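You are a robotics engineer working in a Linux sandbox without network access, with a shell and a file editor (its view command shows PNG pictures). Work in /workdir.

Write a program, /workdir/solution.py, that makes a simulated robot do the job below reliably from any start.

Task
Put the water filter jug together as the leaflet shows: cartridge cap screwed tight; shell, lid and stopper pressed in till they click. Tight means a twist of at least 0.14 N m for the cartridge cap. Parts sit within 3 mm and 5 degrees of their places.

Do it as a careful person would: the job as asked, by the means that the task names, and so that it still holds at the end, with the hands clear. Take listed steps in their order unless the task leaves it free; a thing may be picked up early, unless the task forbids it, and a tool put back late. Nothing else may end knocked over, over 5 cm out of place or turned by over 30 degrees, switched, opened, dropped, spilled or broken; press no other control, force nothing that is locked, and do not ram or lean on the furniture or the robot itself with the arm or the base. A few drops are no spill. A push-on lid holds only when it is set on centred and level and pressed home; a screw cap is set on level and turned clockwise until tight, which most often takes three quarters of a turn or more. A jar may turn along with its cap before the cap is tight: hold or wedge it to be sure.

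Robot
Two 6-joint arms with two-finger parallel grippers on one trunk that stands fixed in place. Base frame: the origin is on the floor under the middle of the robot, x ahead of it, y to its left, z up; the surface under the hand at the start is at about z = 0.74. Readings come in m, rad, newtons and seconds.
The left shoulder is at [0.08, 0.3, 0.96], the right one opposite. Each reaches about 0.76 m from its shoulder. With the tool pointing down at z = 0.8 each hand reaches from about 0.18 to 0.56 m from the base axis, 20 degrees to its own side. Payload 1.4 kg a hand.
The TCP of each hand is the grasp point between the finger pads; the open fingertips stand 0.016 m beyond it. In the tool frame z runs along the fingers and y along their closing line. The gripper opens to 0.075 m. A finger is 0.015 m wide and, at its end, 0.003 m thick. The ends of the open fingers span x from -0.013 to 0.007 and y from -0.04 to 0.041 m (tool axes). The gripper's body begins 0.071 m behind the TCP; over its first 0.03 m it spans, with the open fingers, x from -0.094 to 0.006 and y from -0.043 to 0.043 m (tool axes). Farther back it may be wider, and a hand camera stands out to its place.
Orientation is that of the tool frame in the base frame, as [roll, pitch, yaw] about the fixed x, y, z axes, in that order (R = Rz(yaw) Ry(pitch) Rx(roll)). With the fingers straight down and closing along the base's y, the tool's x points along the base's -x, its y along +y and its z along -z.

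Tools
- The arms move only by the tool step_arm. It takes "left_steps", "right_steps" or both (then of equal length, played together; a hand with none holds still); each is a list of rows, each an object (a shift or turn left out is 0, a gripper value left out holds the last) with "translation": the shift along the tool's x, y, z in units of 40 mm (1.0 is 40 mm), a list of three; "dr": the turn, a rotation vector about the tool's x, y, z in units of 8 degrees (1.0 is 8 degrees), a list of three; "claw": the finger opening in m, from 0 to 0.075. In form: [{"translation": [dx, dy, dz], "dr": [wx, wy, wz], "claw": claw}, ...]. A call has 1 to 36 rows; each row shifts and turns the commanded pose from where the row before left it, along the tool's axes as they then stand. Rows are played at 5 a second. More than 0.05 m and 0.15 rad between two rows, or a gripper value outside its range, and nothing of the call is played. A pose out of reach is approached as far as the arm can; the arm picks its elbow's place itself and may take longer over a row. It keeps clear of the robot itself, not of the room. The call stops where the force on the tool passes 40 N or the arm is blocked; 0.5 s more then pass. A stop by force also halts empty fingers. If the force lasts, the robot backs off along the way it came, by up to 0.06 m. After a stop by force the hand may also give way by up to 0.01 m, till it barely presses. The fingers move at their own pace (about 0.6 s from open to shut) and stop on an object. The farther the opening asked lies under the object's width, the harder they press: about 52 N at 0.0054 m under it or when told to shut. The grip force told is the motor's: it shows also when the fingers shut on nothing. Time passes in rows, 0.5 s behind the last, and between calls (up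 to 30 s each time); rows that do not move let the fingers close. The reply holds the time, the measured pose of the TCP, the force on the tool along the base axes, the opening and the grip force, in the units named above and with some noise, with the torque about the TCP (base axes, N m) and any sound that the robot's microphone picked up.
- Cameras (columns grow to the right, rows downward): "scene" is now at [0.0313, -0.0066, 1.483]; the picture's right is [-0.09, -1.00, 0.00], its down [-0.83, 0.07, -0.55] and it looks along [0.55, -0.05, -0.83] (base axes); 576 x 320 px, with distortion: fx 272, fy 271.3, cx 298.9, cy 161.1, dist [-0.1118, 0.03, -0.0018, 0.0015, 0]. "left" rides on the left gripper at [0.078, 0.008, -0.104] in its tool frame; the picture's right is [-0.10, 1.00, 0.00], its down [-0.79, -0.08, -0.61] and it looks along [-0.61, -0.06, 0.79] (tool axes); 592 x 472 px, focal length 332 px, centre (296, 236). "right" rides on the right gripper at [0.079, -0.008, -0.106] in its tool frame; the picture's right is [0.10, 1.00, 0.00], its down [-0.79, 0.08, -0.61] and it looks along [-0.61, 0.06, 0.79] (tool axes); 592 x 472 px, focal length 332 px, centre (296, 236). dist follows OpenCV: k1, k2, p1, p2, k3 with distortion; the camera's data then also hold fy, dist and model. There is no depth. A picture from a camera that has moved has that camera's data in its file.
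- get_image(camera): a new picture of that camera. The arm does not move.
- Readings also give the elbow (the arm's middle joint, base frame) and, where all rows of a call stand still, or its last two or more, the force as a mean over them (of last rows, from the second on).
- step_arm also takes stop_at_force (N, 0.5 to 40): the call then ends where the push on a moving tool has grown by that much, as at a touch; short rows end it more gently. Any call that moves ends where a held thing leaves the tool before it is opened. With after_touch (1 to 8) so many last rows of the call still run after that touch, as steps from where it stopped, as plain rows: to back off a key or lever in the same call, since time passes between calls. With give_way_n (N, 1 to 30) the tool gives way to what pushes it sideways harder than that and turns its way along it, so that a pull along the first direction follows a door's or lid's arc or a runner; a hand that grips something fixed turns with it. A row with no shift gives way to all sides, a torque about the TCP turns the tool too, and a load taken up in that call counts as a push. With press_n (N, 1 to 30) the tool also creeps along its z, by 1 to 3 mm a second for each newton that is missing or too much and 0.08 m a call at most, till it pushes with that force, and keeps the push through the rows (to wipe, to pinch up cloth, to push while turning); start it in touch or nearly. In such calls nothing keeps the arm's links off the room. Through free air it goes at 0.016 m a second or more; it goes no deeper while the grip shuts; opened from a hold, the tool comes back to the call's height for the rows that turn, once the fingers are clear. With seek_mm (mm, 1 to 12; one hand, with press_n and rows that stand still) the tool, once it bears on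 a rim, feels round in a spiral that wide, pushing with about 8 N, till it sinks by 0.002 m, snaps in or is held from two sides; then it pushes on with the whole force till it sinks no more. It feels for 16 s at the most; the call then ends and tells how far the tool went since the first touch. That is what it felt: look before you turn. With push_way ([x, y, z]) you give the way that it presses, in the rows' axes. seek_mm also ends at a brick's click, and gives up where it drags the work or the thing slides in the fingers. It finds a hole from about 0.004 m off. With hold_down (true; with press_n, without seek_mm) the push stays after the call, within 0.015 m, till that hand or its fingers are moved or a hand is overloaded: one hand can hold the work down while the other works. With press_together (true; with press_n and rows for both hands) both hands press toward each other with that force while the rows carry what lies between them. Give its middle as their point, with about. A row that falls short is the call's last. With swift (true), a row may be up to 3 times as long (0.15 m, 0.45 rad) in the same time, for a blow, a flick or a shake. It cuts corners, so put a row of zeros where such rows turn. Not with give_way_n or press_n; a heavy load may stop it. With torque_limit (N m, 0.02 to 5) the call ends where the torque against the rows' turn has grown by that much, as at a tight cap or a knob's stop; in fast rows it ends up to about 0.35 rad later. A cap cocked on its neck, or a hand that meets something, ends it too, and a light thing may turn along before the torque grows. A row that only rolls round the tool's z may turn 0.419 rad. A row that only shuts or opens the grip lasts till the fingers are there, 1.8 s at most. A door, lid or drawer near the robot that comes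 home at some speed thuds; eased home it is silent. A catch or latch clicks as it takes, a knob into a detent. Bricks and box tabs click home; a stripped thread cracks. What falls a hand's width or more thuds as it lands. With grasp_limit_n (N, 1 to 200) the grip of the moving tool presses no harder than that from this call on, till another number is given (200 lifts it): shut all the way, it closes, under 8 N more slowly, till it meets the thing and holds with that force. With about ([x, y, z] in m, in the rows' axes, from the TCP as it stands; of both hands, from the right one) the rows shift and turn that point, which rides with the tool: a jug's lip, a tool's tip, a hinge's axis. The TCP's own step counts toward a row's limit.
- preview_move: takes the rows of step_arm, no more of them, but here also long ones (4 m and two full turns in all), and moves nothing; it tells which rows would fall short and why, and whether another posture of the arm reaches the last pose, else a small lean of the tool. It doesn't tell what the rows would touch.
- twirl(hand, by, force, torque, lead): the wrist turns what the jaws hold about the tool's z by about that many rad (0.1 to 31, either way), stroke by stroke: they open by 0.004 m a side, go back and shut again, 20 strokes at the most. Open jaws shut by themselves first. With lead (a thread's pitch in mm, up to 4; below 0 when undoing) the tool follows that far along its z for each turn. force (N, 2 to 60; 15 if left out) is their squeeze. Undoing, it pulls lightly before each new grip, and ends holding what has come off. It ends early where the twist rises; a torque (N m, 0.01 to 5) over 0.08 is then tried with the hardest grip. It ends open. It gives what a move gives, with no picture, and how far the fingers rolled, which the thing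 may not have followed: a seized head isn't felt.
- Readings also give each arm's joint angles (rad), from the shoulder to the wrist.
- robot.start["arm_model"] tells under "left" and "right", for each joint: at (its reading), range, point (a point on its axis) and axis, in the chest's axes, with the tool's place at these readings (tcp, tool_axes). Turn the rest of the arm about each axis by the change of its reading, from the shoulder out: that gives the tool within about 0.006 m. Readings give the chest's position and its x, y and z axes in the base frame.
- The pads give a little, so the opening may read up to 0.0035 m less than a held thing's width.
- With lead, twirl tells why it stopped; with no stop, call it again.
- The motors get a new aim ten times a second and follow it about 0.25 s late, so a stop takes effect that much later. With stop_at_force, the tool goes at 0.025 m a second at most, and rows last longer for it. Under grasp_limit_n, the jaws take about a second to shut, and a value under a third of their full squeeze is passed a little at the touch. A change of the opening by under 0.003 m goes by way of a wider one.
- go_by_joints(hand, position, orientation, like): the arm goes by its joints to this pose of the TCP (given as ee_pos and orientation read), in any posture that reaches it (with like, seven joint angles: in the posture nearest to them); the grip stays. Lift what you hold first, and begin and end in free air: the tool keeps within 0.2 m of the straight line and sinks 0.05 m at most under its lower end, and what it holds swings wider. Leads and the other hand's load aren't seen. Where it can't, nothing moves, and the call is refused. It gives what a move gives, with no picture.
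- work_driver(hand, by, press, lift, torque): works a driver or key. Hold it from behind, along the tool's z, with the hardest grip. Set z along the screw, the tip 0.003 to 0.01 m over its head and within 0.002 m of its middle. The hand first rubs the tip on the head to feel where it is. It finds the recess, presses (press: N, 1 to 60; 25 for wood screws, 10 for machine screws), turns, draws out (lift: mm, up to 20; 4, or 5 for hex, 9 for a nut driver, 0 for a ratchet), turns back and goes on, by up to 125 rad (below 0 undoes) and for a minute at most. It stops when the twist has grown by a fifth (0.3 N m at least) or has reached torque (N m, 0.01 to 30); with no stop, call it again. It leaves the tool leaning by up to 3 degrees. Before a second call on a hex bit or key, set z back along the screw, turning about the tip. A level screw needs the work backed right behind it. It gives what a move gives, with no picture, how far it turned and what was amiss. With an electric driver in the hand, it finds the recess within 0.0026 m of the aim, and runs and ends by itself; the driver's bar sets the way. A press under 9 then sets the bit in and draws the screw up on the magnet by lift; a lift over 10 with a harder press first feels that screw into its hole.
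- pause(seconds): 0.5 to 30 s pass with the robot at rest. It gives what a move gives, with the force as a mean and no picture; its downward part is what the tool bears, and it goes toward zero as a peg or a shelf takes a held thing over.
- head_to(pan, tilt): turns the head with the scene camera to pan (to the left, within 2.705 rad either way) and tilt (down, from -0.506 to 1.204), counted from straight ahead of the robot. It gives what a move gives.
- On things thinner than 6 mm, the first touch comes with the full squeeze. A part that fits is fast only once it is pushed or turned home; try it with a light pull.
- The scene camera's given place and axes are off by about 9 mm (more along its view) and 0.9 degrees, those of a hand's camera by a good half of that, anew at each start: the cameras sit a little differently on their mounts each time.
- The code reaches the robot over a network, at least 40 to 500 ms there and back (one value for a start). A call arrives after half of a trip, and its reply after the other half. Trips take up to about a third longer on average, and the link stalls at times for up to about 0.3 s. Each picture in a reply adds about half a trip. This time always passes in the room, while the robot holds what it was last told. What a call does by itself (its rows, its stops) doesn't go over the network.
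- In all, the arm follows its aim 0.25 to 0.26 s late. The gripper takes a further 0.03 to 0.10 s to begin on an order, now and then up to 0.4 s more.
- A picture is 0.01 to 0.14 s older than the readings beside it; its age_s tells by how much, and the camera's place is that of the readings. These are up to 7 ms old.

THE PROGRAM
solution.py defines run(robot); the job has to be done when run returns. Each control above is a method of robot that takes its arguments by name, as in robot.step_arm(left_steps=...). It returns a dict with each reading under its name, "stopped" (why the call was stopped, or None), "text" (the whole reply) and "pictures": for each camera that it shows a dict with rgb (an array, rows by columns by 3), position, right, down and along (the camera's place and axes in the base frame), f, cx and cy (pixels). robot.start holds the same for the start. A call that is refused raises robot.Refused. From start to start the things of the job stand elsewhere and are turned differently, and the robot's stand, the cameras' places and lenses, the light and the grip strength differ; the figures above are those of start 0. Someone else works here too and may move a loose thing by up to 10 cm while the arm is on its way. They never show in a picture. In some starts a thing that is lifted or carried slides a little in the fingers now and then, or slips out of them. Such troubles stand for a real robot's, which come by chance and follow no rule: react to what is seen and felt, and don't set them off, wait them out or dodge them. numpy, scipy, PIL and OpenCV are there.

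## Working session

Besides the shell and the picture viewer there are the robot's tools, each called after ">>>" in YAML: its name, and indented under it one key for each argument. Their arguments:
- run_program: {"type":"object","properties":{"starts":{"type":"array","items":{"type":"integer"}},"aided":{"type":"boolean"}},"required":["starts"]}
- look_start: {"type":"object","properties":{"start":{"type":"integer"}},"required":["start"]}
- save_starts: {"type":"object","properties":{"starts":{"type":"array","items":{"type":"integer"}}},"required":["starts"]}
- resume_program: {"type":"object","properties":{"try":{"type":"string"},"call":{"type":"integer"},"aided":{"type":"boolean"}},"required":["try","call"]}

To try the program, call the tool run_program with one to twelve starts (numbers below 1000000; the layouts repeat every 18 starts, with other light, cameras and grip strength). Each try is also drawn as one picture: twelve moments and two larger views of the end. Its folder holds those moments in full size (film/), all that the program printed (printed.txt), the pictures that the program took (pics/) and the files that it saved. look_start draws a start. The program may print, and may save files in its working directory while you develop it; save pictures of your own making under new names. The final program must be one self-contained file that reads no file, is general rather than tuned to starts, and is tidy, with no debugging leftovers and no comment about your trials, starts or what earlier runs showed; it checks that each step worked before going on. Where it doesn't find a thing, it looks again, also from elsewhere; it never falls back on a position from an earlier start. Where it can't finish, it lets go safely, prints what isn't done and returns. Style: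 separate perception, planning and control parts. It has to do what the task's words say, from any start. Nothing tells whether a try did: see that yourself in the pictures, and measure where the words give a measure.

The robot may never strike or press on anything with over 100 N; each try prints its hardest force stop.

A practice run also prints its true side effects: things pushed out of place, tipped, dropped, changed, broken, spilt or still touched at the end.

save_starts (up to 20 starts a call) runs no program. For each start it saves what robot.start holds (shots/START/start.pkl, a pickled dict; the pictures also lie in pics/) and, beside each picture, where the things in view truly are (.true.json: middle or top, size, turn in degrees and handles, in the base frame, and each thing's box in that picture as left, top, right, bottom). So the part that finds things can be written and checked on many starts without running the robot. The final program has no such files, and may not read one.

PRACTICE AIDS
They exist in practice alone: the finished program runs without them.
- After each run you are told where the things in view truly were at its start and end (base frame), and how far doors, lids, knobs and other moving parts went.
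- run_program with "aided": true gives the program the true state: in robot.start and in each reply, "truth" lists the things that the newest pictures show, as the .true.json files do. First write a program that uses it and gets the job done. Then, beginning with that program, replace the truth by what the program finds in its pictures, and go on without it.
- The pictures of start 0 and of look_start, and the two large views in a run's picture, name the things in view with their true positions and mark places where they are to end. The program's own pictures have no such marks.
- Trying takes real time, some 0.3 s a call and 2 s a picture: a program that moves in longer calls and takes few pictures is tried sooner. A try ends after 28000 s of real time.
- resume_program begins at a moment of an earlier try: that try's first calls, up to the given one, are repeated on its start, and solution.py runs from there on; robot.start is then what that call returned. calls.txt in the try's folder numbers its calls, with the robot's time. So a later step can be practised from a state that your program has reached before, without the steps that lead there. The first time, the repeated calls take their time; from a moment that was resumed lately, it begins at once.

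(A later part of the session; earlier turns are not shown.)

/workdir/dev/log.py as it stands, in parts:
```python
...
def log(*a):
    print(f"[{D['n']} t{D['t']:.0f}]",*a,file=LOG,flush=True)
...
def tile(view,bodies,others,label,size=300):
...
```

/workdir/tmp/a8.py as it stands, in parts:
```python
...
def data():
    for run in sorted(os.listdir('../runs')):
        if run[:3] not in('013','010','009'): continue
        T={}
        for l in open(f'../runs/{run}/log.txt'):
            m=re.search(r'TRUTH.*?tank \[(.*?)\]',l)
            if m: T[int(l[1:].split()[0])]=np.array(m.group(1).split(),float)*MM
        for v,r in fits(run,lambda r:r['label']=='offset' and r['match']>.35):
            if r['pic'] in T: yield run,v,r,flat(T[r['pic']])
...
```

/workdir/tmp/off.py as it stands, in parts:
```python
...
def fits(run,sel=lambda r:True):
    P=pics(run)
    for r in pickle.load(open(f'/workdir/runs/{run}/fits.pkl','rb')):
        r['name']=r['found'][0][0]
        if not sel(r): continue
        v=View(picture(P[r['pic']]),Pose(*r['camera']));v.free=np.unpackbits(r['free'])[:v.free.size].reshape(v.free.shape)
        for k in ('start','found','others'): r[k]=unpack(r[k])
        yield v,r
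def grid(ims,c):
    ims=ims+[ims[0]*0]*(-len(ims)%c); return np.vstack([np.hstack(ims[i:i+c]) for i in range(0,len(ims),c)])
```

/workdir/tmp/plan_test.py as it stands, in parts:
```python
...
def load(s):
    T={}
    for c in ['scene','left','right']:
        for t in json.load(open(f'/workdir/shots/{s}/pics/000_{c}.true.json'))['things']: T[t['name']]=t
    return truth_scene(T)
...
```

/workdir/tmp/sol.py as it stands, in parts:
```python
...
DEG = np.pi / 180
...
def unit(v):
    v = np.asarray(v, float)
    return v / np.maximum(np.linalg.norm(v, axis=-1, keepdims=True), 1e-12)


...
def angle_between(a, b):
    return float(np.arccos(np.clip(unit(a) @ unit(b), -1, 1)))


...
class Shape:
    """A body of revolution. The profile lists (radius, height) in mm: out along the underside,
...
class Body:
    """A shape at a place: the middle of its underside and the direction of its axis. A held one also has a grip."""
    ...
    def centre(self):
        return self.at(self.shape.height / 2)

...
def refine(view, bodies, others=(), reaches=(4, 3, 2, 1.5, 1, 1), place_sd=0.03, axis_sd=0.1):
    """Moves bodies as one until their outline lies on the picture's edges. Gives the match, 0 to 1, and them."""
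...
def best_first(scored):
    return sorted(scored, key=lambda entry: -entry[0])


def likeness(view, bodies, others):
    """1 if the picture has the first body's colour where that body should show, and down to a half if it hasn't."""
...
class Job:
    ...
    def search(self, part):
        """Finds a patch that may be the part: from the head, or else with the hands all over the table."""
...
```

```bash
cd /workdir; cat > rep.py <<'E'
"""rep.py RUN: one report per start from the dev log"""
import sys,re,glob
for d in sorted(glob.glob(f'/workdir/runs/{sys.argv[1]}*')):
    ev=[];first=last=None;d0=d1=None;j0=None;tank=[]
    for l in open(d+'/log.txt'):
        n=l[1:].split()[0] if l[0]=='[' else ''
        if 'TROUBLE' in l: ev.append(f"{n}:{l.split('TROUBLE in ')[1].strip()[:70]}")
        elif 'TEXT' in l: ev.append(l.split('TEXT ')[1].replace('heard: ','').strip()[:30])
        elif 'Error' in l: ev.append(l.strip()[:100])
        elif '] clasp' in l and ' lid ' in l: ev.append(f'centre{tank}')
        elif 'TRUTH' in l:
            j=re.search(r'jug \[(.*?)\] (\S+)',l);j=[float(x) for x in j.group(1).split()+[j.group(2)]];j0=j0 or j
            y={k:int(v) for k,v in re.findall(r'(\w+) \[[^]]*\] y(-?\d+)',l)};p={k:[float(x) for x in v.split()] for k,v in re.findall(r'(\w+) \[([^]]*)\] y',l)}
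            if 'tank' in p: tank=p['tank'][:2]
            if 'cap' in y and 'shell' in y and p['cap'][2]<38:
                d1=(y['cap']-y['shell'])%360;d0=d1 if d0 is None else d0
    print(d.split('start')[1],'jug',[round(a-b) for a,b in zip(j,j0)] if j0 else '','tank',tank,'cap',None if d0 is None else (d0-d1)%360+360,'|','; '.join(ev))
E
python rep.py 016
```

```text
55 jug [15, 14, -4] tank [-1.7, 0.6] cap 534 | snap; pop; snap; snap; centre[1.3, -2.4]; centre[-0.7, -0.4]; centre[-1.7, -0.4]; centre[-1.7, 0.6]; snap
56 jug [0, 3, -1] tank [0.6, 0.5] cap 540 | snap; snap; snap
58 jug [0, -3, 0] tank [-1.0, 0.5] cap 539 | snap; 279:insert : the jug is not where it was; snap; centre[2.0, -2.5]; snap; centre[0.0, -0.5]
60 jug [1, 0, 0] tank [2.0, 0.5] cap 540 | snap; snap; centre[-1.0, 0.5]; centre[0.0, 0.5]; centre[1.0, 1.5]; snap
61 jug [0, 1, 0] tank [0.0, 3.5] cap None | snap; 241:take : the screen is not where it was; 288:fetch : neither hand can get there; 308:take : the screen is not where it was; 323:take : the screen is not where it was; 342:take : something holds the hand back; 357:take : the screen is not where it was
62 jug [0, 4, -4] tank [2.3, 0.6] cap 540 | snap; 444:clasp : something holds the hand back; snap; centre[-1.7, -1.4]; centre[0.3, -0.4]; snap
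63 jug [-2, 5, -5] tank [1.9, -1.4] cap 539 | snap; snap; snap
65 jug [-1, -2, -3] tank [-1.3, 0.5] cap 540 | snap; snap; centre[-0.3, -1.5]; centre[-0.3, -0.5]; snap
68 jug [2, 5, -4] tank [0.3, -0.4] cap 540 | snap; 217:take : there is no clear way for the arm; 223:fetch : neither hand can get there; 235:take : there is no clear way for the arm; 241:fetch : neither hand can get there; snap; centre[2.9, -1.4]; snap
71 jug [4, -2, -8] tank [-1.4, -0.3] cap 540 | 200:enter : the tank does not go in; 314:insert : the pose is out of reach; 353:insert : the pose is out of reach; 390:insert : the pose is out of reach; snap; snap; centre[-2.4, 0.7]; centre[-1.4, -0.3]; snap
```

```bash
cd /workdir; for s in 55 60 62 63 65 71; do echo -n "$s: "; grep -A1 OFFSET runs/016_start$s/log.txt | python3 -c "
import sys,re
o=[]
for l in sys.stdin:
    if 'OFFSET' in l: m=re.search(r'OFFSET (\S+) \[(.*?)\]',l);o.append('('+','.join(m.group(2).split()[:2])+')')
    elif 'TRUTH' in l and len(o)%3==2: o.append('T'+','.join(re.search(r'tank \[(.*?)\]',l).group(1).split()[:2])+' |')
print(*o)"; done; ./lg 016_start61 230 362 "examine 0|take |TROUBLE|put_down|check_held" | cut -c1-130
```

```text
55: (0.5,-3.9) (2.7,-4.6) T1.3,-2.4 | (-2.2,-2.) (0.2,-2.8) T-0.7,-0.4 | (-3.3,-2.2) (-1.1,-3.5) T-1.7,-0.4 | (-2.5,-1.5) (-0.7,-1.8) T-1.7,0.6 | (-2.8,-1.) (-0.7,-2.) T-1.7,0.6 | (-2.8,-0.9) (-1.,-0.8) T-1.7,0.6 |
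60: (-3.6,-1.) (-1.6,-0.9) T-1.,0.5 | (-2.3,-1.4) (-2.9,-0.2) T0.,0.5 | (-0.5,-0.4) (-1.1,1.) T1.,1.5 | (-0.2,-0.5) (-0.4,0.6) T1.,1.5 | (0.,-1.2) (-0.1,0.1) T2.,0.5 |
62: (-4.2,0.8) (-5.2,-2.) T-1.7,-1.4 | (-4.5,1.2) (-2.2,-1.1) T0.3,-0.4 | (-2.4,2.1) (-0.7,-0.5) T2.3,-0.4 | (-2.5,3.3) (0.4,-2.4) T2.3,0.6 |
63: (0.7,2.2) (-0.9,-1.3) T1.9,-0.4 | (2.3,1.1) (-0.4,-1.6) T1.9,-1.4 |
65: (-2.2,1.) (1.5,-3.7) T-0.3,-1.5 | (-1.5,0.9) (1.5,-2.9) T-0.3,-0.5 | (-3.2,3.1) (0.3,-1.9) T-0.3,0.5 | (-2.7,1.2) (-0.4,-1.9) T-1.3,0.5 |
71: (-3.9,3.8) (-4.2,-0.7) T-2.4,0.7 | (-2.2,2.2) (-2.7,-1.9) T-1.4,-0.3 | (-2.2,2.8) (-2.6,-2.) T-2.4,-0.3 | (-2.4,2.6) (-2.5,-1.9) T-1.4,-0.3 |
[239 t337] examine 0.48 screen c[607 -218.2 759.8] ax[42.8 0.2] tilt48.3 moved [-14.6 1.7 -1.2]
[239 t337] take right screen c[-10.3 0 8 ] ax[-57.3 -0 ] tilt90.0 
[241 t369] take 0.37 screen c[612.8 -221.1 756.2] ax[38.1 -1 ] tilt41.7 moved [-8.1 -1.5 -5.8]
[241 t369] TROUBLE in take : the screen is not where it was
[252 t389] examine 0.51 stopper c[605.8 -217.2 754.1] ax[40.9 0.8] tilt45.6 moved [-15.3 5.6 -6.9]
[257 t406] examine 0.42 screen c[677.5 -31.6 806.4] ax[26.9 -46.6] tilt110.2 moved [-34 -4.7 56.9]
[259 t412] examine 0.24 screen c[696.3 -7.8 736.4] ax[33.4 -9.3] tilt37.2 moved [-15.2 19 -13.1]
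[268 t436] examine 0.32 screen c[731.1 21.6 791.6] ax[-35.1 -43.1] tilt76.1 moved [9.3 -13.3 42.1]
[271 t450] examine 0.40 cap c[702.8 53.8 793.4] ax[8.4 -54.9] tilt104.2 moved [-19 18.8 43.9]
[288 t493] examine 0.49 screen c[666.2 -14.6 811.1] ax[-23.8 48.4] tilt70.3 moved [-26.7 0.9 60.6]
[288 t493] TROUBLE in fetch : neither hand can get there
[299 t545] examine 0.40 screen c[719.6 -52.8 772.3] ax[4.7 -56.7] tilt96.9 moved [7.8 -25.5 22.8]
[301 t550] examine 0.34 screen c[718.7 -39.4 762.8] ax[25.2 -46.6] tilt112.5 moved [6.9 -12.1 13.3]
[306 t566] examine 0.50 screen c[605.7 -216.6 761 ] ax[41.3 -1.1] tilt46.1 moved [-15.9 3.3 -0 ]
[306 t566] take right screen c[4.6 0 10.4] ax[-53.8 -0 ] tilt110.0 
[308 t590] take 0.40 screen c[606.6 -220.3 763.7] ax[41.9 -0.1] tilt47.0 moved [-14.5 -0.5 2 ]
[308 t590] TROUBLE in take : the screen is not where it was
[319 t610] examine 0.49 screen c[606.7 -217 763 ] ax[41.4 -1.5] tilt46.3 moved [-14.4 2.7 1.9]
[319 t610] take right screen c[4.6 0 10.4] ax[-53.8 -0 ] tilt110.0 
[321 t635] take 0.47 screen c[613.2 -218.5 756.2] ax[41.3 -0.2] tilt46.1 moved [-7.4 1 -5.4]
[323 t637] take 0.41 screen c[603.9 -221.5 764.8] ax[42.9 -0.1] tilt48.6 moved [-9.3 -3 8.6]
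[323 t637] TROUBLE in take : the screen is not where it was
[334 t657] examine 0.52 screen c[608.7 -219.5 754 ] ax[40.9 -0.2] tilt45.5 moved [-12 3.2 -7.1]
[334 t657] take right screen c[-10 0 5.9] ax[-55.3 -0 ] tilt105.0 
[336 t689] take 0.48 screen c[610.8 -221.7 758.6] ax[41.2 0.5] tilt46.1 moved [-9.5 0.8 -3 ]
[339 t692] take 0.52 screen c[613.8 -223.5 756.1] ax[41.4 0.5] tilt46.2 moved [3 -1.7 -2.5]
[342 t695] TROUBLE in take : something holds the hand back
[353 t715] examine 0.56 screen c[606.1 -223.8 766 ] ax[41.6 -0.6] tilt46.6 moved [-14.2 -1.2 5 ]
[353 t715] take right screen c[4.6 0 10.4] ax[-53.8 -0 ] tilt110.0 
[355 t742] take 0.47 screen c[604.8 -222.8 767.7] ax[41 -0.6] tilt45.7 moved [-14.9 -0.5 6 ]
[357 t744] take 0.37 screen c[607.3 -221.2 764.5] ax[39.2 -1.8] tilt43.3 moved [2.5 1.6 -3.3]
[357 t744] TROUBLE in take : the screen is not where it was
```

```bash
cd /workdir/tmp; cat > tl.py <<'E'
"""tl.py RUN pic... : tiles of the recorded fits"""
from off import *
calls=list(map(int,sys.argv[2:]));ims=[]
for v,r in fits(sys.argv[1],lambda r:r['pic'] in calls): ims.append(tile(v,r['found'],r['others'],f"{r['pic']} {r['label']} {r['name'][-6:]} {r['match']:.2f}",size=int(os.environ.get('S',260))))
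cv2.imwrite('/workdir/tmp/v1.png',grid(ims,min(4,len(ims))))
E
OMP_NUM_THREADS=1 python tl.py 016_start61 239 241 252 257 288 308 323 339
```

```text
(no output)
```

View /workdir/tmp/v1.png

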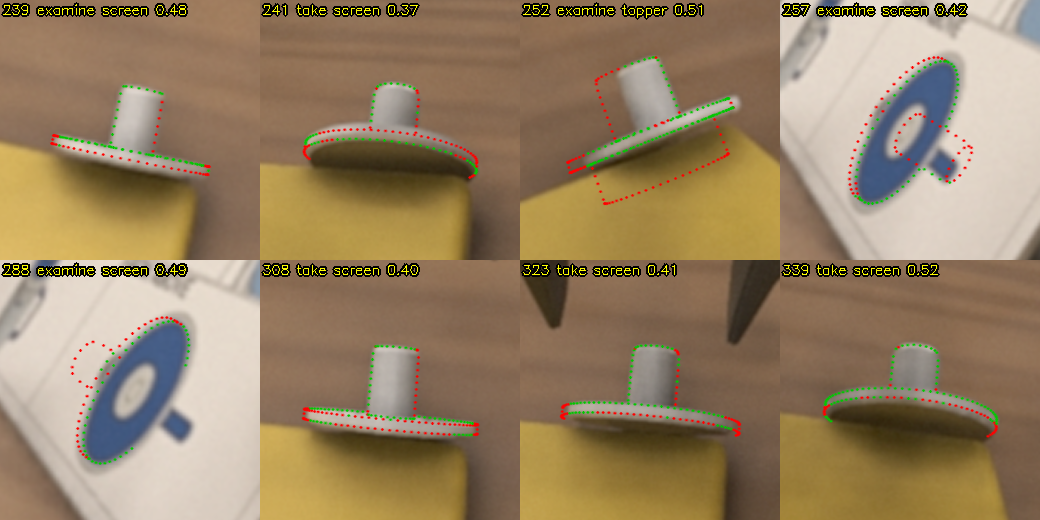

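```bash
cd /workdir/tmp; cat > a11.py <<'E'
from off import *
D=[]
for run in ('016_start61','013_start43','013_start37','016_start55','013_start50','016_start68'):
    for v,r in fits(run,lambda r:r['label']=='take' and r['name']=='screen'):
        b=r['found'][0]
        if angle_between(b.axis,v.camera.p-b.centre)>75*DEG and likeness(v,[b],r['others'])>.8: D.append((run[-2:],v,b,r['others']))
print([d[0] for d in D])
def prof(lo=.4,hi=2.5,R=21.3,r=5.8,H=19):
    return Shape('screen','white',[(0,0),(R-.5,0,0),(R,lo),(R,hi),(r,hi),(r,H-1.1,0),(r-.4,H-.1),(0,H)])
for kw in ({},dict(hi=3),dict(hi=3,lo=.1),dict(hi=3.3,lo=.1),dict(r=5.5),dict(r=5.5,hi=3,lo=.1),dict(r=5.5,hi=3,lo=.1,R=21),dict(r=5.5,hi=3,lo=.1,R=21.7)):
    S=prof(**kw);res=[]
    for n,v,b,o in D:
        s=unit(b.centre-v.camera.p)
        m,(f,)=best_first(refine(v,[Body(S,b.foot+d*s,b.axis)],o) for d in (-.008,-.004,0,.004,.008))[0];res.append((m,f.centre[2]*1000))
    res=np.array(res);k=np.array([d[0]=='61' for d in D])
    print(kw,f'blurry {res[k,0].mean():.3f} sharp {res[~k,0].mean():.3f}','z',res[k,1])
E
OMP_NUM_THREADS=1 python a11.py; python -c "
import json,glob
for f in glob.glob('/workdir/shots/0/pics/*scene.true.json'):
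    for t in json.load(open(f))['things'][:8]: print(t['name'],t.get('size'))"
```

```text
['61', '61', '61', '61', '61', '61', '61', '61', '43', '43', '37', '37', '55', '55', '50', '50', '68', '68']
{} blurry 0.435 sharp 0.554 z [756.1 763.6 763.9 765.  758.1 756.1 767.6 763.6]
{'hi': 3} blurry 0.468 sharp 0.538 z [755.8 765.  764.9 763.3 760.4 754.7 768.8 764.3]
{'hi': 3, 'lo': 0.1} blurry 0.470 sharp 0.529 z [755.  763.9 754.9 764.3 761.9 755.2 767.6 766.3]
{'hi': 3.3, 'lo': 0.1} blurry 0.494 sharp 0.527 z [755.  754.8 749.4 764.2 756.3 755.6 768.5 766. ]
{'r': 5.5} blurry 0.422 sharp 0.532 z [756.2 763.9 764.5 766.2 764.  756.9 768.4 766.9]
{'r': 5.5, 'hi': 3, 'lo': 0.1} blurry 0.455 sharp 0.523 z [756.  764.3 764.4 764.8 763.8 755.7 768.8 767. ]
{'r': 5.5, 'hi': 3, 'lo': 0.1, 'R': 21} blurry 0.469 sharp 0.532 z [756.7 763.9 764.6 764.8 763.6 758.3 768.8 767. ]
{'r': 5.5, 'hi': 3, 'lo': 0.1, 'R': 21.7} blurry 0.443 sharp 0.501 z [753.  764.4 764.5 764.8 763.8 755.6 768.8 767. ]
filter tank [0.134, 0.134, 0.072]
carbon block [0.042, 0.042, 0.062]
filter screen [0.042, 0.042, 0.02]
cartridge shell [0.062, 0.062, 0.075]
cartridge cap [0.059, 0.059, 0.026]
tank lid [0.12, 0.12, 0.028]
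filler stopper [0.044, 0.044, 0.029]
filter jug [0.178, 0.129, 0.17]
```

```bash
cd /workdir; ls; wc -l src/*.py; cat build.py; ls runs | tail -30
```

```text
build.py
dev
lg
log.txt
mkres.py
moves.txt
mv_
pics
rep.py
runs
shots
solution.py
src
start0
tmp
   127 src/00_geometry.py
   250 src/10_parts.py
   283 src/20_vision.py
   205 src/30_scene.py
   120 src/35_survey.py
    78 src/40_kinematics.py
   289 src/50_planning.py
   196 src/60_control.py
   479 src/70_job.py
  2027 total
"""build.py [dev files...]: concatenates src/*.py and the given dev hooks into solution.py"""
import glob,sys
src=''.join(open(f).read() for f in sorted(glob.glob('/workdir/src/*.py'))).rstrip()+'\n'
open('/workdir/tmp/sol.py','w').write(src)
if sys.argv[1:]!=['-']:
    open('/workdir/solution.py','w').write(src+''.join('\n\n'+open(f'/workdir/dev/{n}.py').read() for n in sys.argv[1:]))
010_start21
010_start25
010_start26
010_start27
010_start28
010_start32
011_start28
012_start28
013_start37
013_start38
013_start40
013_start42
013_start43
013_start44
013_start45
013_start47
013_start50
013_start51
014_start0
015_start0
016_start55
016_start56
016_start58
016_start60
016_start61
016_start62
016_start63
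016_start65
016_start68
016_start71
```

```bash
cd /workdir; cat src/00_geometry.py src/10_parts.py
```

```text
import cv2
import numpy as np
from scipy.spatial.transform import Rotation


class Trouble(Exception):
    """A step did not work."""


# ======================================================================================
# Geometry
# ======================================================================================

UP = np.array([0.0, 0.0, 1.0])
DEG = np.pi / 180
MM = 0.001


def unit(v):
    v = np.asarray(v, float)
    return v / np.maximum(np.linalg.norm(v, axis=-1, keepdims=True), 1e-12)


def norm(v):
    return float(np.linalg.norm(v))


def flat(v):
    """The horizontal part of a vector."""
    return np.array([v[0], v[1], 0.0])


def heading(angle):
    return np.array([np.cos(angle), np.sin(angle), 0.0])


def tilted(tilt, azimuth):
    return np.sin(tilt) * heading(azimuth) + np.cos(tilt) * UP


def directions(spacing):
    """Directions all over the sphere, about an angle apart."""
    return [tilted(tilt, azimuth) for tilt in np.linspace(0, np.pi, 1 + round(np.pi / spacing))
            for azimuth in np.linspace(0, 2 * np.pi, max(1, round(2 * np.pi * np.sin(tilt) / spacing)), endpoint=False)]


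def bearing(v):
    return float(np.arctan2(v[1], v[0]))


def wrap(angle):
    return (angle + np.pi) % (2 * np.pi) - np.pi


def angle_between(a, b):
    return float(np.arccos(np.clip(unit(a) @ unit(b), -1, 1)))


def rot(vector):
    return cv2.Rodrigues(np.array(vector, float))[0]


def rotvec(matrix):
    return Rotation.from_matrix(matrix).as_rotvec()


def rot_x(a):
    return rot([a, 0, 0])


def rot_y(a):
    return rot([0, a, 0])


def rot_z(a):
    return rot([0, 0, a])


def swing(a, b):
    """The shortest rotation that takes direction a to direction b."""
    axis = np.cross(a, b)
    if norm(axis) < 1e-9:
        axis = across(a)[0]
    return rot(unit(axis) * angle_between(a, b))


def across(axis, toward=(1.0, 0.13, 0.07)):
    """Two unit vectors square to an axis, the first as near to `toward` as can be."""
    first = unit(np.asarray(toward) - axis * (axis @ toward) + 1e-9)
    return first, np.cross(axis, first)


def box_distance(points, middle, size):
    beyond = np.abs(points - np.asarray(middle)) - np.asarray(size) / 2
    return np.linalg.norm(beyond.clip(0), axis=-1) + beyond.max(-1).clip(None, 0)


class Pose:
    """A rigid frame: rotation R and origin p."""

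    def __init__(self, R=np.eye(3), p=(0, 0, 0)):
        self.R, self.p = np.array(R, float), np.array(p, float)

    def __matmul__(self, other):
        return Pose(self.R @ other.R, self.R @ other.p + self.p)

    def apply(self, points):
        return np.asarray(points) @ self.R.T + self.p

    def inverse(self):
        return Pose(self.R.T, -self.R.T @ self.p)

    def shifted(self, by):
        return Pose(self.R, self.p + by)

    def turned(self, R, about):
        return Pose(R @ self.R, about + R @ (self.p - about))

    def toward(self, other, share):
        turn = rot(rotvec(other.R @ self.R.T) * share)
        return Pose(turn @ self.R, self.p + share * (other.p - self.p))

    def gap(self, other):
        """Distance and angle to another frame."""
        return norm(other.p - self.p), norm(rotvec(self.R.T @ other.R))


# ======================================================================================
# The parts
# ======================================================================================

class Shape:
    """A body of revolution. The profile lists (radius, height) in mm: out along the underside,
    up the outer wall and back in over the top. A third entry of 0 marks a corner that shows no line."""

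    def __init__(self, name, colour, profile):
        self.name, self.colour = name, colour
        self.corners = np.array([c[:2] for c in profile], float) * MM
        self.sharp = np.array([c[0] > 0 and c[2:] != (0,) for c in profile])
        self.ends = np.roll(self.corners, -1, axis=0)
        self.normals = unit((self.ends - self.corners)[:, ::-1] * [1, -1])
        self.radius, self.height = self.corners.max(axis=0)


class Body:
    """A shape at a place: the middle of its underside and the direction of its axis. A held one also has a grip."""

    def __init__(self, shape, foot, axis=UP, grip=None):
        self.shape, self.foot, self.axis, self.grip = shape, np.array(foot, float), unit(axis), grip

    def at(self, height):
        return self.foot + height * self.axis

    @property
    def centre(self):
        return self.at(self.shape.height / 2)

    @property
    def top(self):
        return self.at(self.shape.height)

    @property
    def tilt(self):
        return angle_between(self.axis, UP)

    def moved(self, pose):
        return Body(self.shape, pose.apply(self.foot), pose.R @ self.axis, self.grip)

    def shifted(self, by):
        return self.moved(Pose(p=by))

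    def distance(self, points):
        """How far points are from the body; below zero inside it. Far points get a quick lower bound."""
        local = points - self.foot
        z = local @ self.axis
        r = np.sqrt(np.maximum(np.einsum("ij,ij->i", local, local) - z * z, 0))
        half = self.shape.height / 2
        distance = np.hypot((r - self.shape.radius).clip(0), (np.abs(z - half) - half).clip(0))
        near = distance < 0.025
        if near.any():
            side = self.shape.ends - self.shape.corners
            offset = np.c_[r[near], z[near]][:, None] - self.shape.corners
            share = ((offset * side).sum(2) / (side ** 2).sum(1)).clip(0, 1)
            gaps = np.linalg.norm(offset - share[..., None] * side, axis=2)
            spans = (offset[..., 1] > 0) != (offset[..., 1] > side[:, 1])
            beyond = (offset[..., 1] * side[:, 0] - offset[..., 0] * side[:, 1]) * side[:, 1] > 0
            distance[near] = gaps.min(1) * (1 - 2 * ((spans & beyond).sum(1) % 2))
        return distance

    def extent(self):
        """The heights of the body's lowest and highest points."""
        r, z = self.shape.corners.T
        middle, spread = self.foot[2] + z * self.axis[2], r * np.sin(self.tilt)
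        return (middle - spread).min(), (middle + spread).max()

    def rims(self):
        """Points all round each corner of the profile."""
        e1, e2 = across(self.axis)
        phi = np.linspace(0, 2 * np.pi, 24, endpoint=False)[:, None, None]
        r, z = self.shape.corners.T[:, :, None]
        return (self.foot + z * self.axis + r * (np.cos(phi) * e1 + np.sin(phi) * e2)).reshape(-1, 3)

    def crossings(self, eye, rays):
        """Where rays from the eye cross each face, twice at most: multiples of the rays, infinite where they don't."""
        start = eye - self.foot
        z0, dz = start @ self.axis, (rays @ self.axis)[:, None]
        side0, side = start - z0 * self.axis, rays - dz * self.axis
        a, b, c = (side ** 2).sum(1)[:, None], (side @ side0)[:, None], side0 @ side0
        (r1, h1), (r2, h2) = self.shape.corners.T, self.shape.ends.T
        level = np.abs(h2 - h1) < 1e-6
        slope = (r2 - r1) / np.where(level, 1, h2 - h1)
        r0, dr = r1 + slope * (z0 - h1), slope * dz
        qa, qb, qc = a - dr * dr, b - r0 * dr, c - r0 * r0
        with np.errstate(all="ignore"):
            t = (-qb + np.sqrt(qb * qb - qa * qc) * [[[-1]], [[1]]]) / qa
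            h = z0 + t * dz
            hits = np.where(~level & (t > 0) & ((h - h1) * (h - h2) <= 0), t, np.inf)
            t = (h1 - z0) / dz
            r = np.sqrt(a * t * t + 2 * b * t + c)
            hits[0] = np.where(level & (t > 0) & ((r - r1) * (r - r2) <= 0), t, hits[0])
        return hits

    def cast(self, eye, rays):
        """Where rays from the eye first meet the body: multiples of each ray, and the normals there."""
        hits = self.crossings(eye, rays).min(0)
        t, normal = hits.min(1), self.shape.normals[hits.argmin(1)]
        local = eye + np.where(np.isfinite(t), t, 0)[:, None] * rays - self.foot
        return t, normal[:, :1] * unit(local - np.outer(local @ self.axis, self.axis)) + normal[:, 1:] * self.axis

    def lines(self, eye, spacing):
        """Points along the rims and the flanks seen from the eye, with tangents and outward directions."""
        shape = self.shape
        e1, e2 = across(self.axis, eye - self.foot)
        eye_r, eye_z = (eye - self.foot) @ e1, (eye - self.foot) @ self.axis
        rows = []
        for i, ((r, z), (r2, z2), (nr, nz)) in enumerate(zip(shape.corners, shape.ends, shape.normals)):
            if shape.sharp[i]:
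                phi = np.linspace(-np.pi, np.pi, max(10, int(2 * np.pi * r / spacing)), endpoint=False)
                out = unit(shape.normals[i] + shape.normals[i - 1])
                rows.append(np.c_[phi, np.tile([r, z, *out, 0], (len(phi), 1))])
            count = int(np.hypot(r2 - r, z2 - z) / spacing + 0.3)
            cosine = (nr * r - nz * (eye_z - z)) / (nr * eye_r) if nr > 0.5 else 1
            if count and abs(cosine) < 1:
                s = (np.arange(count) + 0.5) / count
                for phi in (np.arccos(cosine), -np.arccos(cosine)):
                    rows.append(np.c_[np.full(count, phi), r + s * (r2 - r), z + s * (z2 - z),
                                      np.tile([nr, nz, 1], (count, 1))])
        phi, r, z, nr, nz, flank = np.vstack(rows).T[:, :, None]
        radial = np.cos(phi) * e1 + np.sin(phi) * e2
        tangent = np.where(flank > 0, nr * self.axis - nz * radial, np.cos(phi) * e2 - np.sin(phi) * e1)
        return self.foot + r * radial + z * self.axis, tangent, nr * radial + nz * self.axis


def centred(shape, centre, axis):
    return Body(shape, centre - unit(axis) * shape.height / 2, axis)


def turned_over(body):
    return Body(body.shape, body.top, -body.axis)


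def rod(name, colour, start, end, radius):
    length = norm(end - start) / MM
    return Body(Shape(name, colour, [(0, 0), (radius / MM, 0, 0), (radius / MM, length, 0), (0, length)]), start, end - start)


class Jug(Body):
    """The jug, with the direction in which its handle points. The spout is opposite."""

    HANDLE = MM * np.array([[(66, 31), (91, 41)], [(100.5, 52), (104.5, 132)], [(93, 146), (68, 147)]])

    def __init__(self, foot, axis, handle):
        super().__init__(JUG, foot, axis)
        self.handle = across(self.axis, handle)[0]

    def moved(self, pose):
        return Jug(pose.apply(self.foot), pose.R @ self.axis, pose.R @ self.handle)

    def pieces(self):
        """The jug itself and the three bars of its handle."""
        ends = self.foot + self.HANDLE @ np.array([self.handle, self.axis])
        return [self] + [rod("handle", "blue", start, end, 7.7 * MM) for start, end in ends]

    def distance(self, points):
        local = (points - self.foot) @ np.c_[(*across(self.axis, self.handle), self.axis)]
        return np.min([super().distance(points), box_distance(local, (0.087, 0, 0.089), (0.05, 0.016, 0.132)),
                       box_distance(local, (-0.071, 0, 0.14), (0.014, 0.024, 0.06))], axis=0)

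    def lines(self, eye, spacing):
        lines = super().lines(eye, spacing)
        local = lines[0] - self.foot
        round_there = (local @ self.handle > -0.048) | (local @ self.axis < 0.05)
        return [column[round_there] for column in lines]


class Grip:
    """A way to pinch a part, in mm and degrees.

    width: the thickness between the pads.
    height: the height on the part to which the fingertips reach.
    leans: the angles that the fingers may make with the part's axis. Without them, the middle of the pads
        is at that height, and the fingers may come from any side.
    wall: the radius of the wall, if only that is pinched.
    lengthwise: whether the pads are on the part's two ends instead."""

    def __init__(self, width, height, leans=None, wall=0, lengthwise=False):
        self.width, self.height, self.wall, self.lengthwise = width * MM, height * MM, wall * MM, lengthwise
        self.any_side = leans is None
        self.leans = np.array(leans or range(-180, 180, 15)) * DEG
        self.opening = min(MAX_OPENING, self.width + 0.03)


class Part(Shape):
    """A shape that is to be fitted, with what it takes to handle it, in mm and degrees.

    seat, mouth, release: heights over the fitted tank's underside of the part's own underside when it
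        is home, of the rim that it has to pass, and of its underside when the fingers let go.
    grips: first the one with which it is fitted, then those with which it can be moved or turned over.
    lean: the most that the fingers may lean from the axis inside the tank.
    rests, rights: the tilts at which it can lie on a table, and some from which it rights itself.
    press: the finger opening with which it is pressed till it, or what is under it, clicks."""

    def __init__(self, name, colour, profile, seat, mouth, release, grips, lean, rests, rights, press=None):
        super().__init__(name, colour, profile)
        self.seat, self.mouth, self.release = seat * MM, mouth * MM, release * MM
        self.grips, self.lean = grips, lean * DEG
        self.rests, self.rights = np.array(rests) * DEG, np.array(rights) * DEG
        self.press = None if press is None else press * MM


MAX_OPENING = 0.075
FROM_ABOVE = (-50, -45, -40, -30, -15, 0, 10, 15, 20, 25, 30, 35, 40, 45, 50, 55)
OVER_A_DISC = (*FROM_ABOVE, 60, 70)
OVER_AN_END = (-70, -60, *OVER_A_DISC)
FROM_BELOW = (125, 135, 145, 160, 180, 200, 215, 225, 235)

JUG = Shape("jug", "glass", [(0, 0), (60.3, 0), (64.5, 170), (61.8, 170), (57.3, 4, 0), (0, 4)])
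TANK = Part("tank", "white",
            [(26.3, 2.2, 0), (50, 0, 0), (55.1, 4.2), (58.3, 50), (67, 50), (67, 53), (57.5, 53), (58, 72), (55.3, 72),
             (52.6, 4.5, 0), (26.3, 3)],
            seat=0, mouth=50, release=0, grips=(Grip(3, 58.5, FROM_ABOVE, wall=56.5), Grip(29.5, 14, FROM_BELOW, wall=41)),
            lean=45, rests=(0, 75, 180), rights=(30,))
SHELL = Part("cartridge shell", "blue",
             [(0, 0), (24.2, 0.6), (25.4, 3, 0), (25.3, 37.8), (31, 37.8), (31, 41.8), (25.3, 41.8), (25.4, 75), (22.6, 75),
              (22.6, 3, 0), (0, 3)],
             seat=-34.3, mouth=3, release=-24, grips=(Grip(50.6, 57, OVER_AN_END), Grip(62, 39.8)),
             lean=38, rests=(0, 81, 180), rights=(12,), press=44)
BLOCK = Part("carbon block", "black",
             [(0, 0), (21, 0.8), (21.1, 2, 0), (21.1, 60, 0), (21, 61.1), (0, 62)],
             seat=-30.3, mouth=41, release=-1, grips=(Grip(42, 44, OVER_AN_END), Grip(42, 31), Grip(62, 31, [0], lengthwise=True)),
             lean=45, rests=(0, 90), rights=(12,))
SCREEN = Part("screen", "white",
              [(0, 0), (20.8, 0, 0), (21.3, 0.4), (21.3, 2.5), (5.8, 2.5), (5.8, 17.9, 0), (5.4, 18.9), (0, 19)],
              seat=32, mouth=41, release=32.5, grips=(Grip(11.4, 7, OVER_A_DISC), Grip(42.6, 1.2)),
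              lean=45, rests=(0, 134), rights=(25, 55))
CAP = Part("cartridge cap", "white",
           [(0, 23, 0), (26.7, 23, 0), (26.7, 0), (30.05, 0), (30.15, 23.7, 0), (29.5, 25), (0, 26.7)],
           seat=30.5, mouth=41, release=35, grips=(Grip(59, 10.5, OVER_AN_END), Grip(59, 13)),
           lean=36, rests=(0, 90, 180), rights=(30,), press=20)
LID = Part("lid", "blue",
           [(18.4, 10.9), (52.2, 7.9, 0), (52.2, 0), (54.4, 0), (54.4, 8.9), (60, 8.9), (60, 11.8), (42, 13.4, 0), (22.4, 14.5),
            (22.4, 28), (18.4, 28)],
           seat=64.7, mouth=72, release=65, grips=(Grip(43.8, 17, OVER_A_DISC), Grip(2.5, 6, FROM_BELOW, wall=53.3)),
           lean=45, rests=(0, 180), rights=(25, 72), press=36)
STOPPER = Part("stopper", "white",
               [(0, 0), (16.5, 0), (16.5, 9.8), (22, 9.8), (21.8, 12.3), (8.8, 12.7), (8.8, 27, 0), (8.3, 28.6), (0, 28.6)],
               seat=83.4, mouth=92.7, release=84, grips=(Grip(17.6, 15.5, OVER_A_DISC), Grip(44, 11)),
               lean=45, rests=(0, 61, 129), rights=(20, 42), press=0)
PARTS = (TANK, SHELL, BLOCK, SCREEN, CAP, LID, STOPPER)  # in the leaflet's order
CLICKING = (SHELL, LID, STOPPER)
TANK_OVER_JUG = 0.120

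TABLE_Z = 0.74
BOARD_SIZE = np.array([0.22, 0.66, 0.016])
BOARD_Z = TABLE_Z + BOARD_SIZE[2]
```

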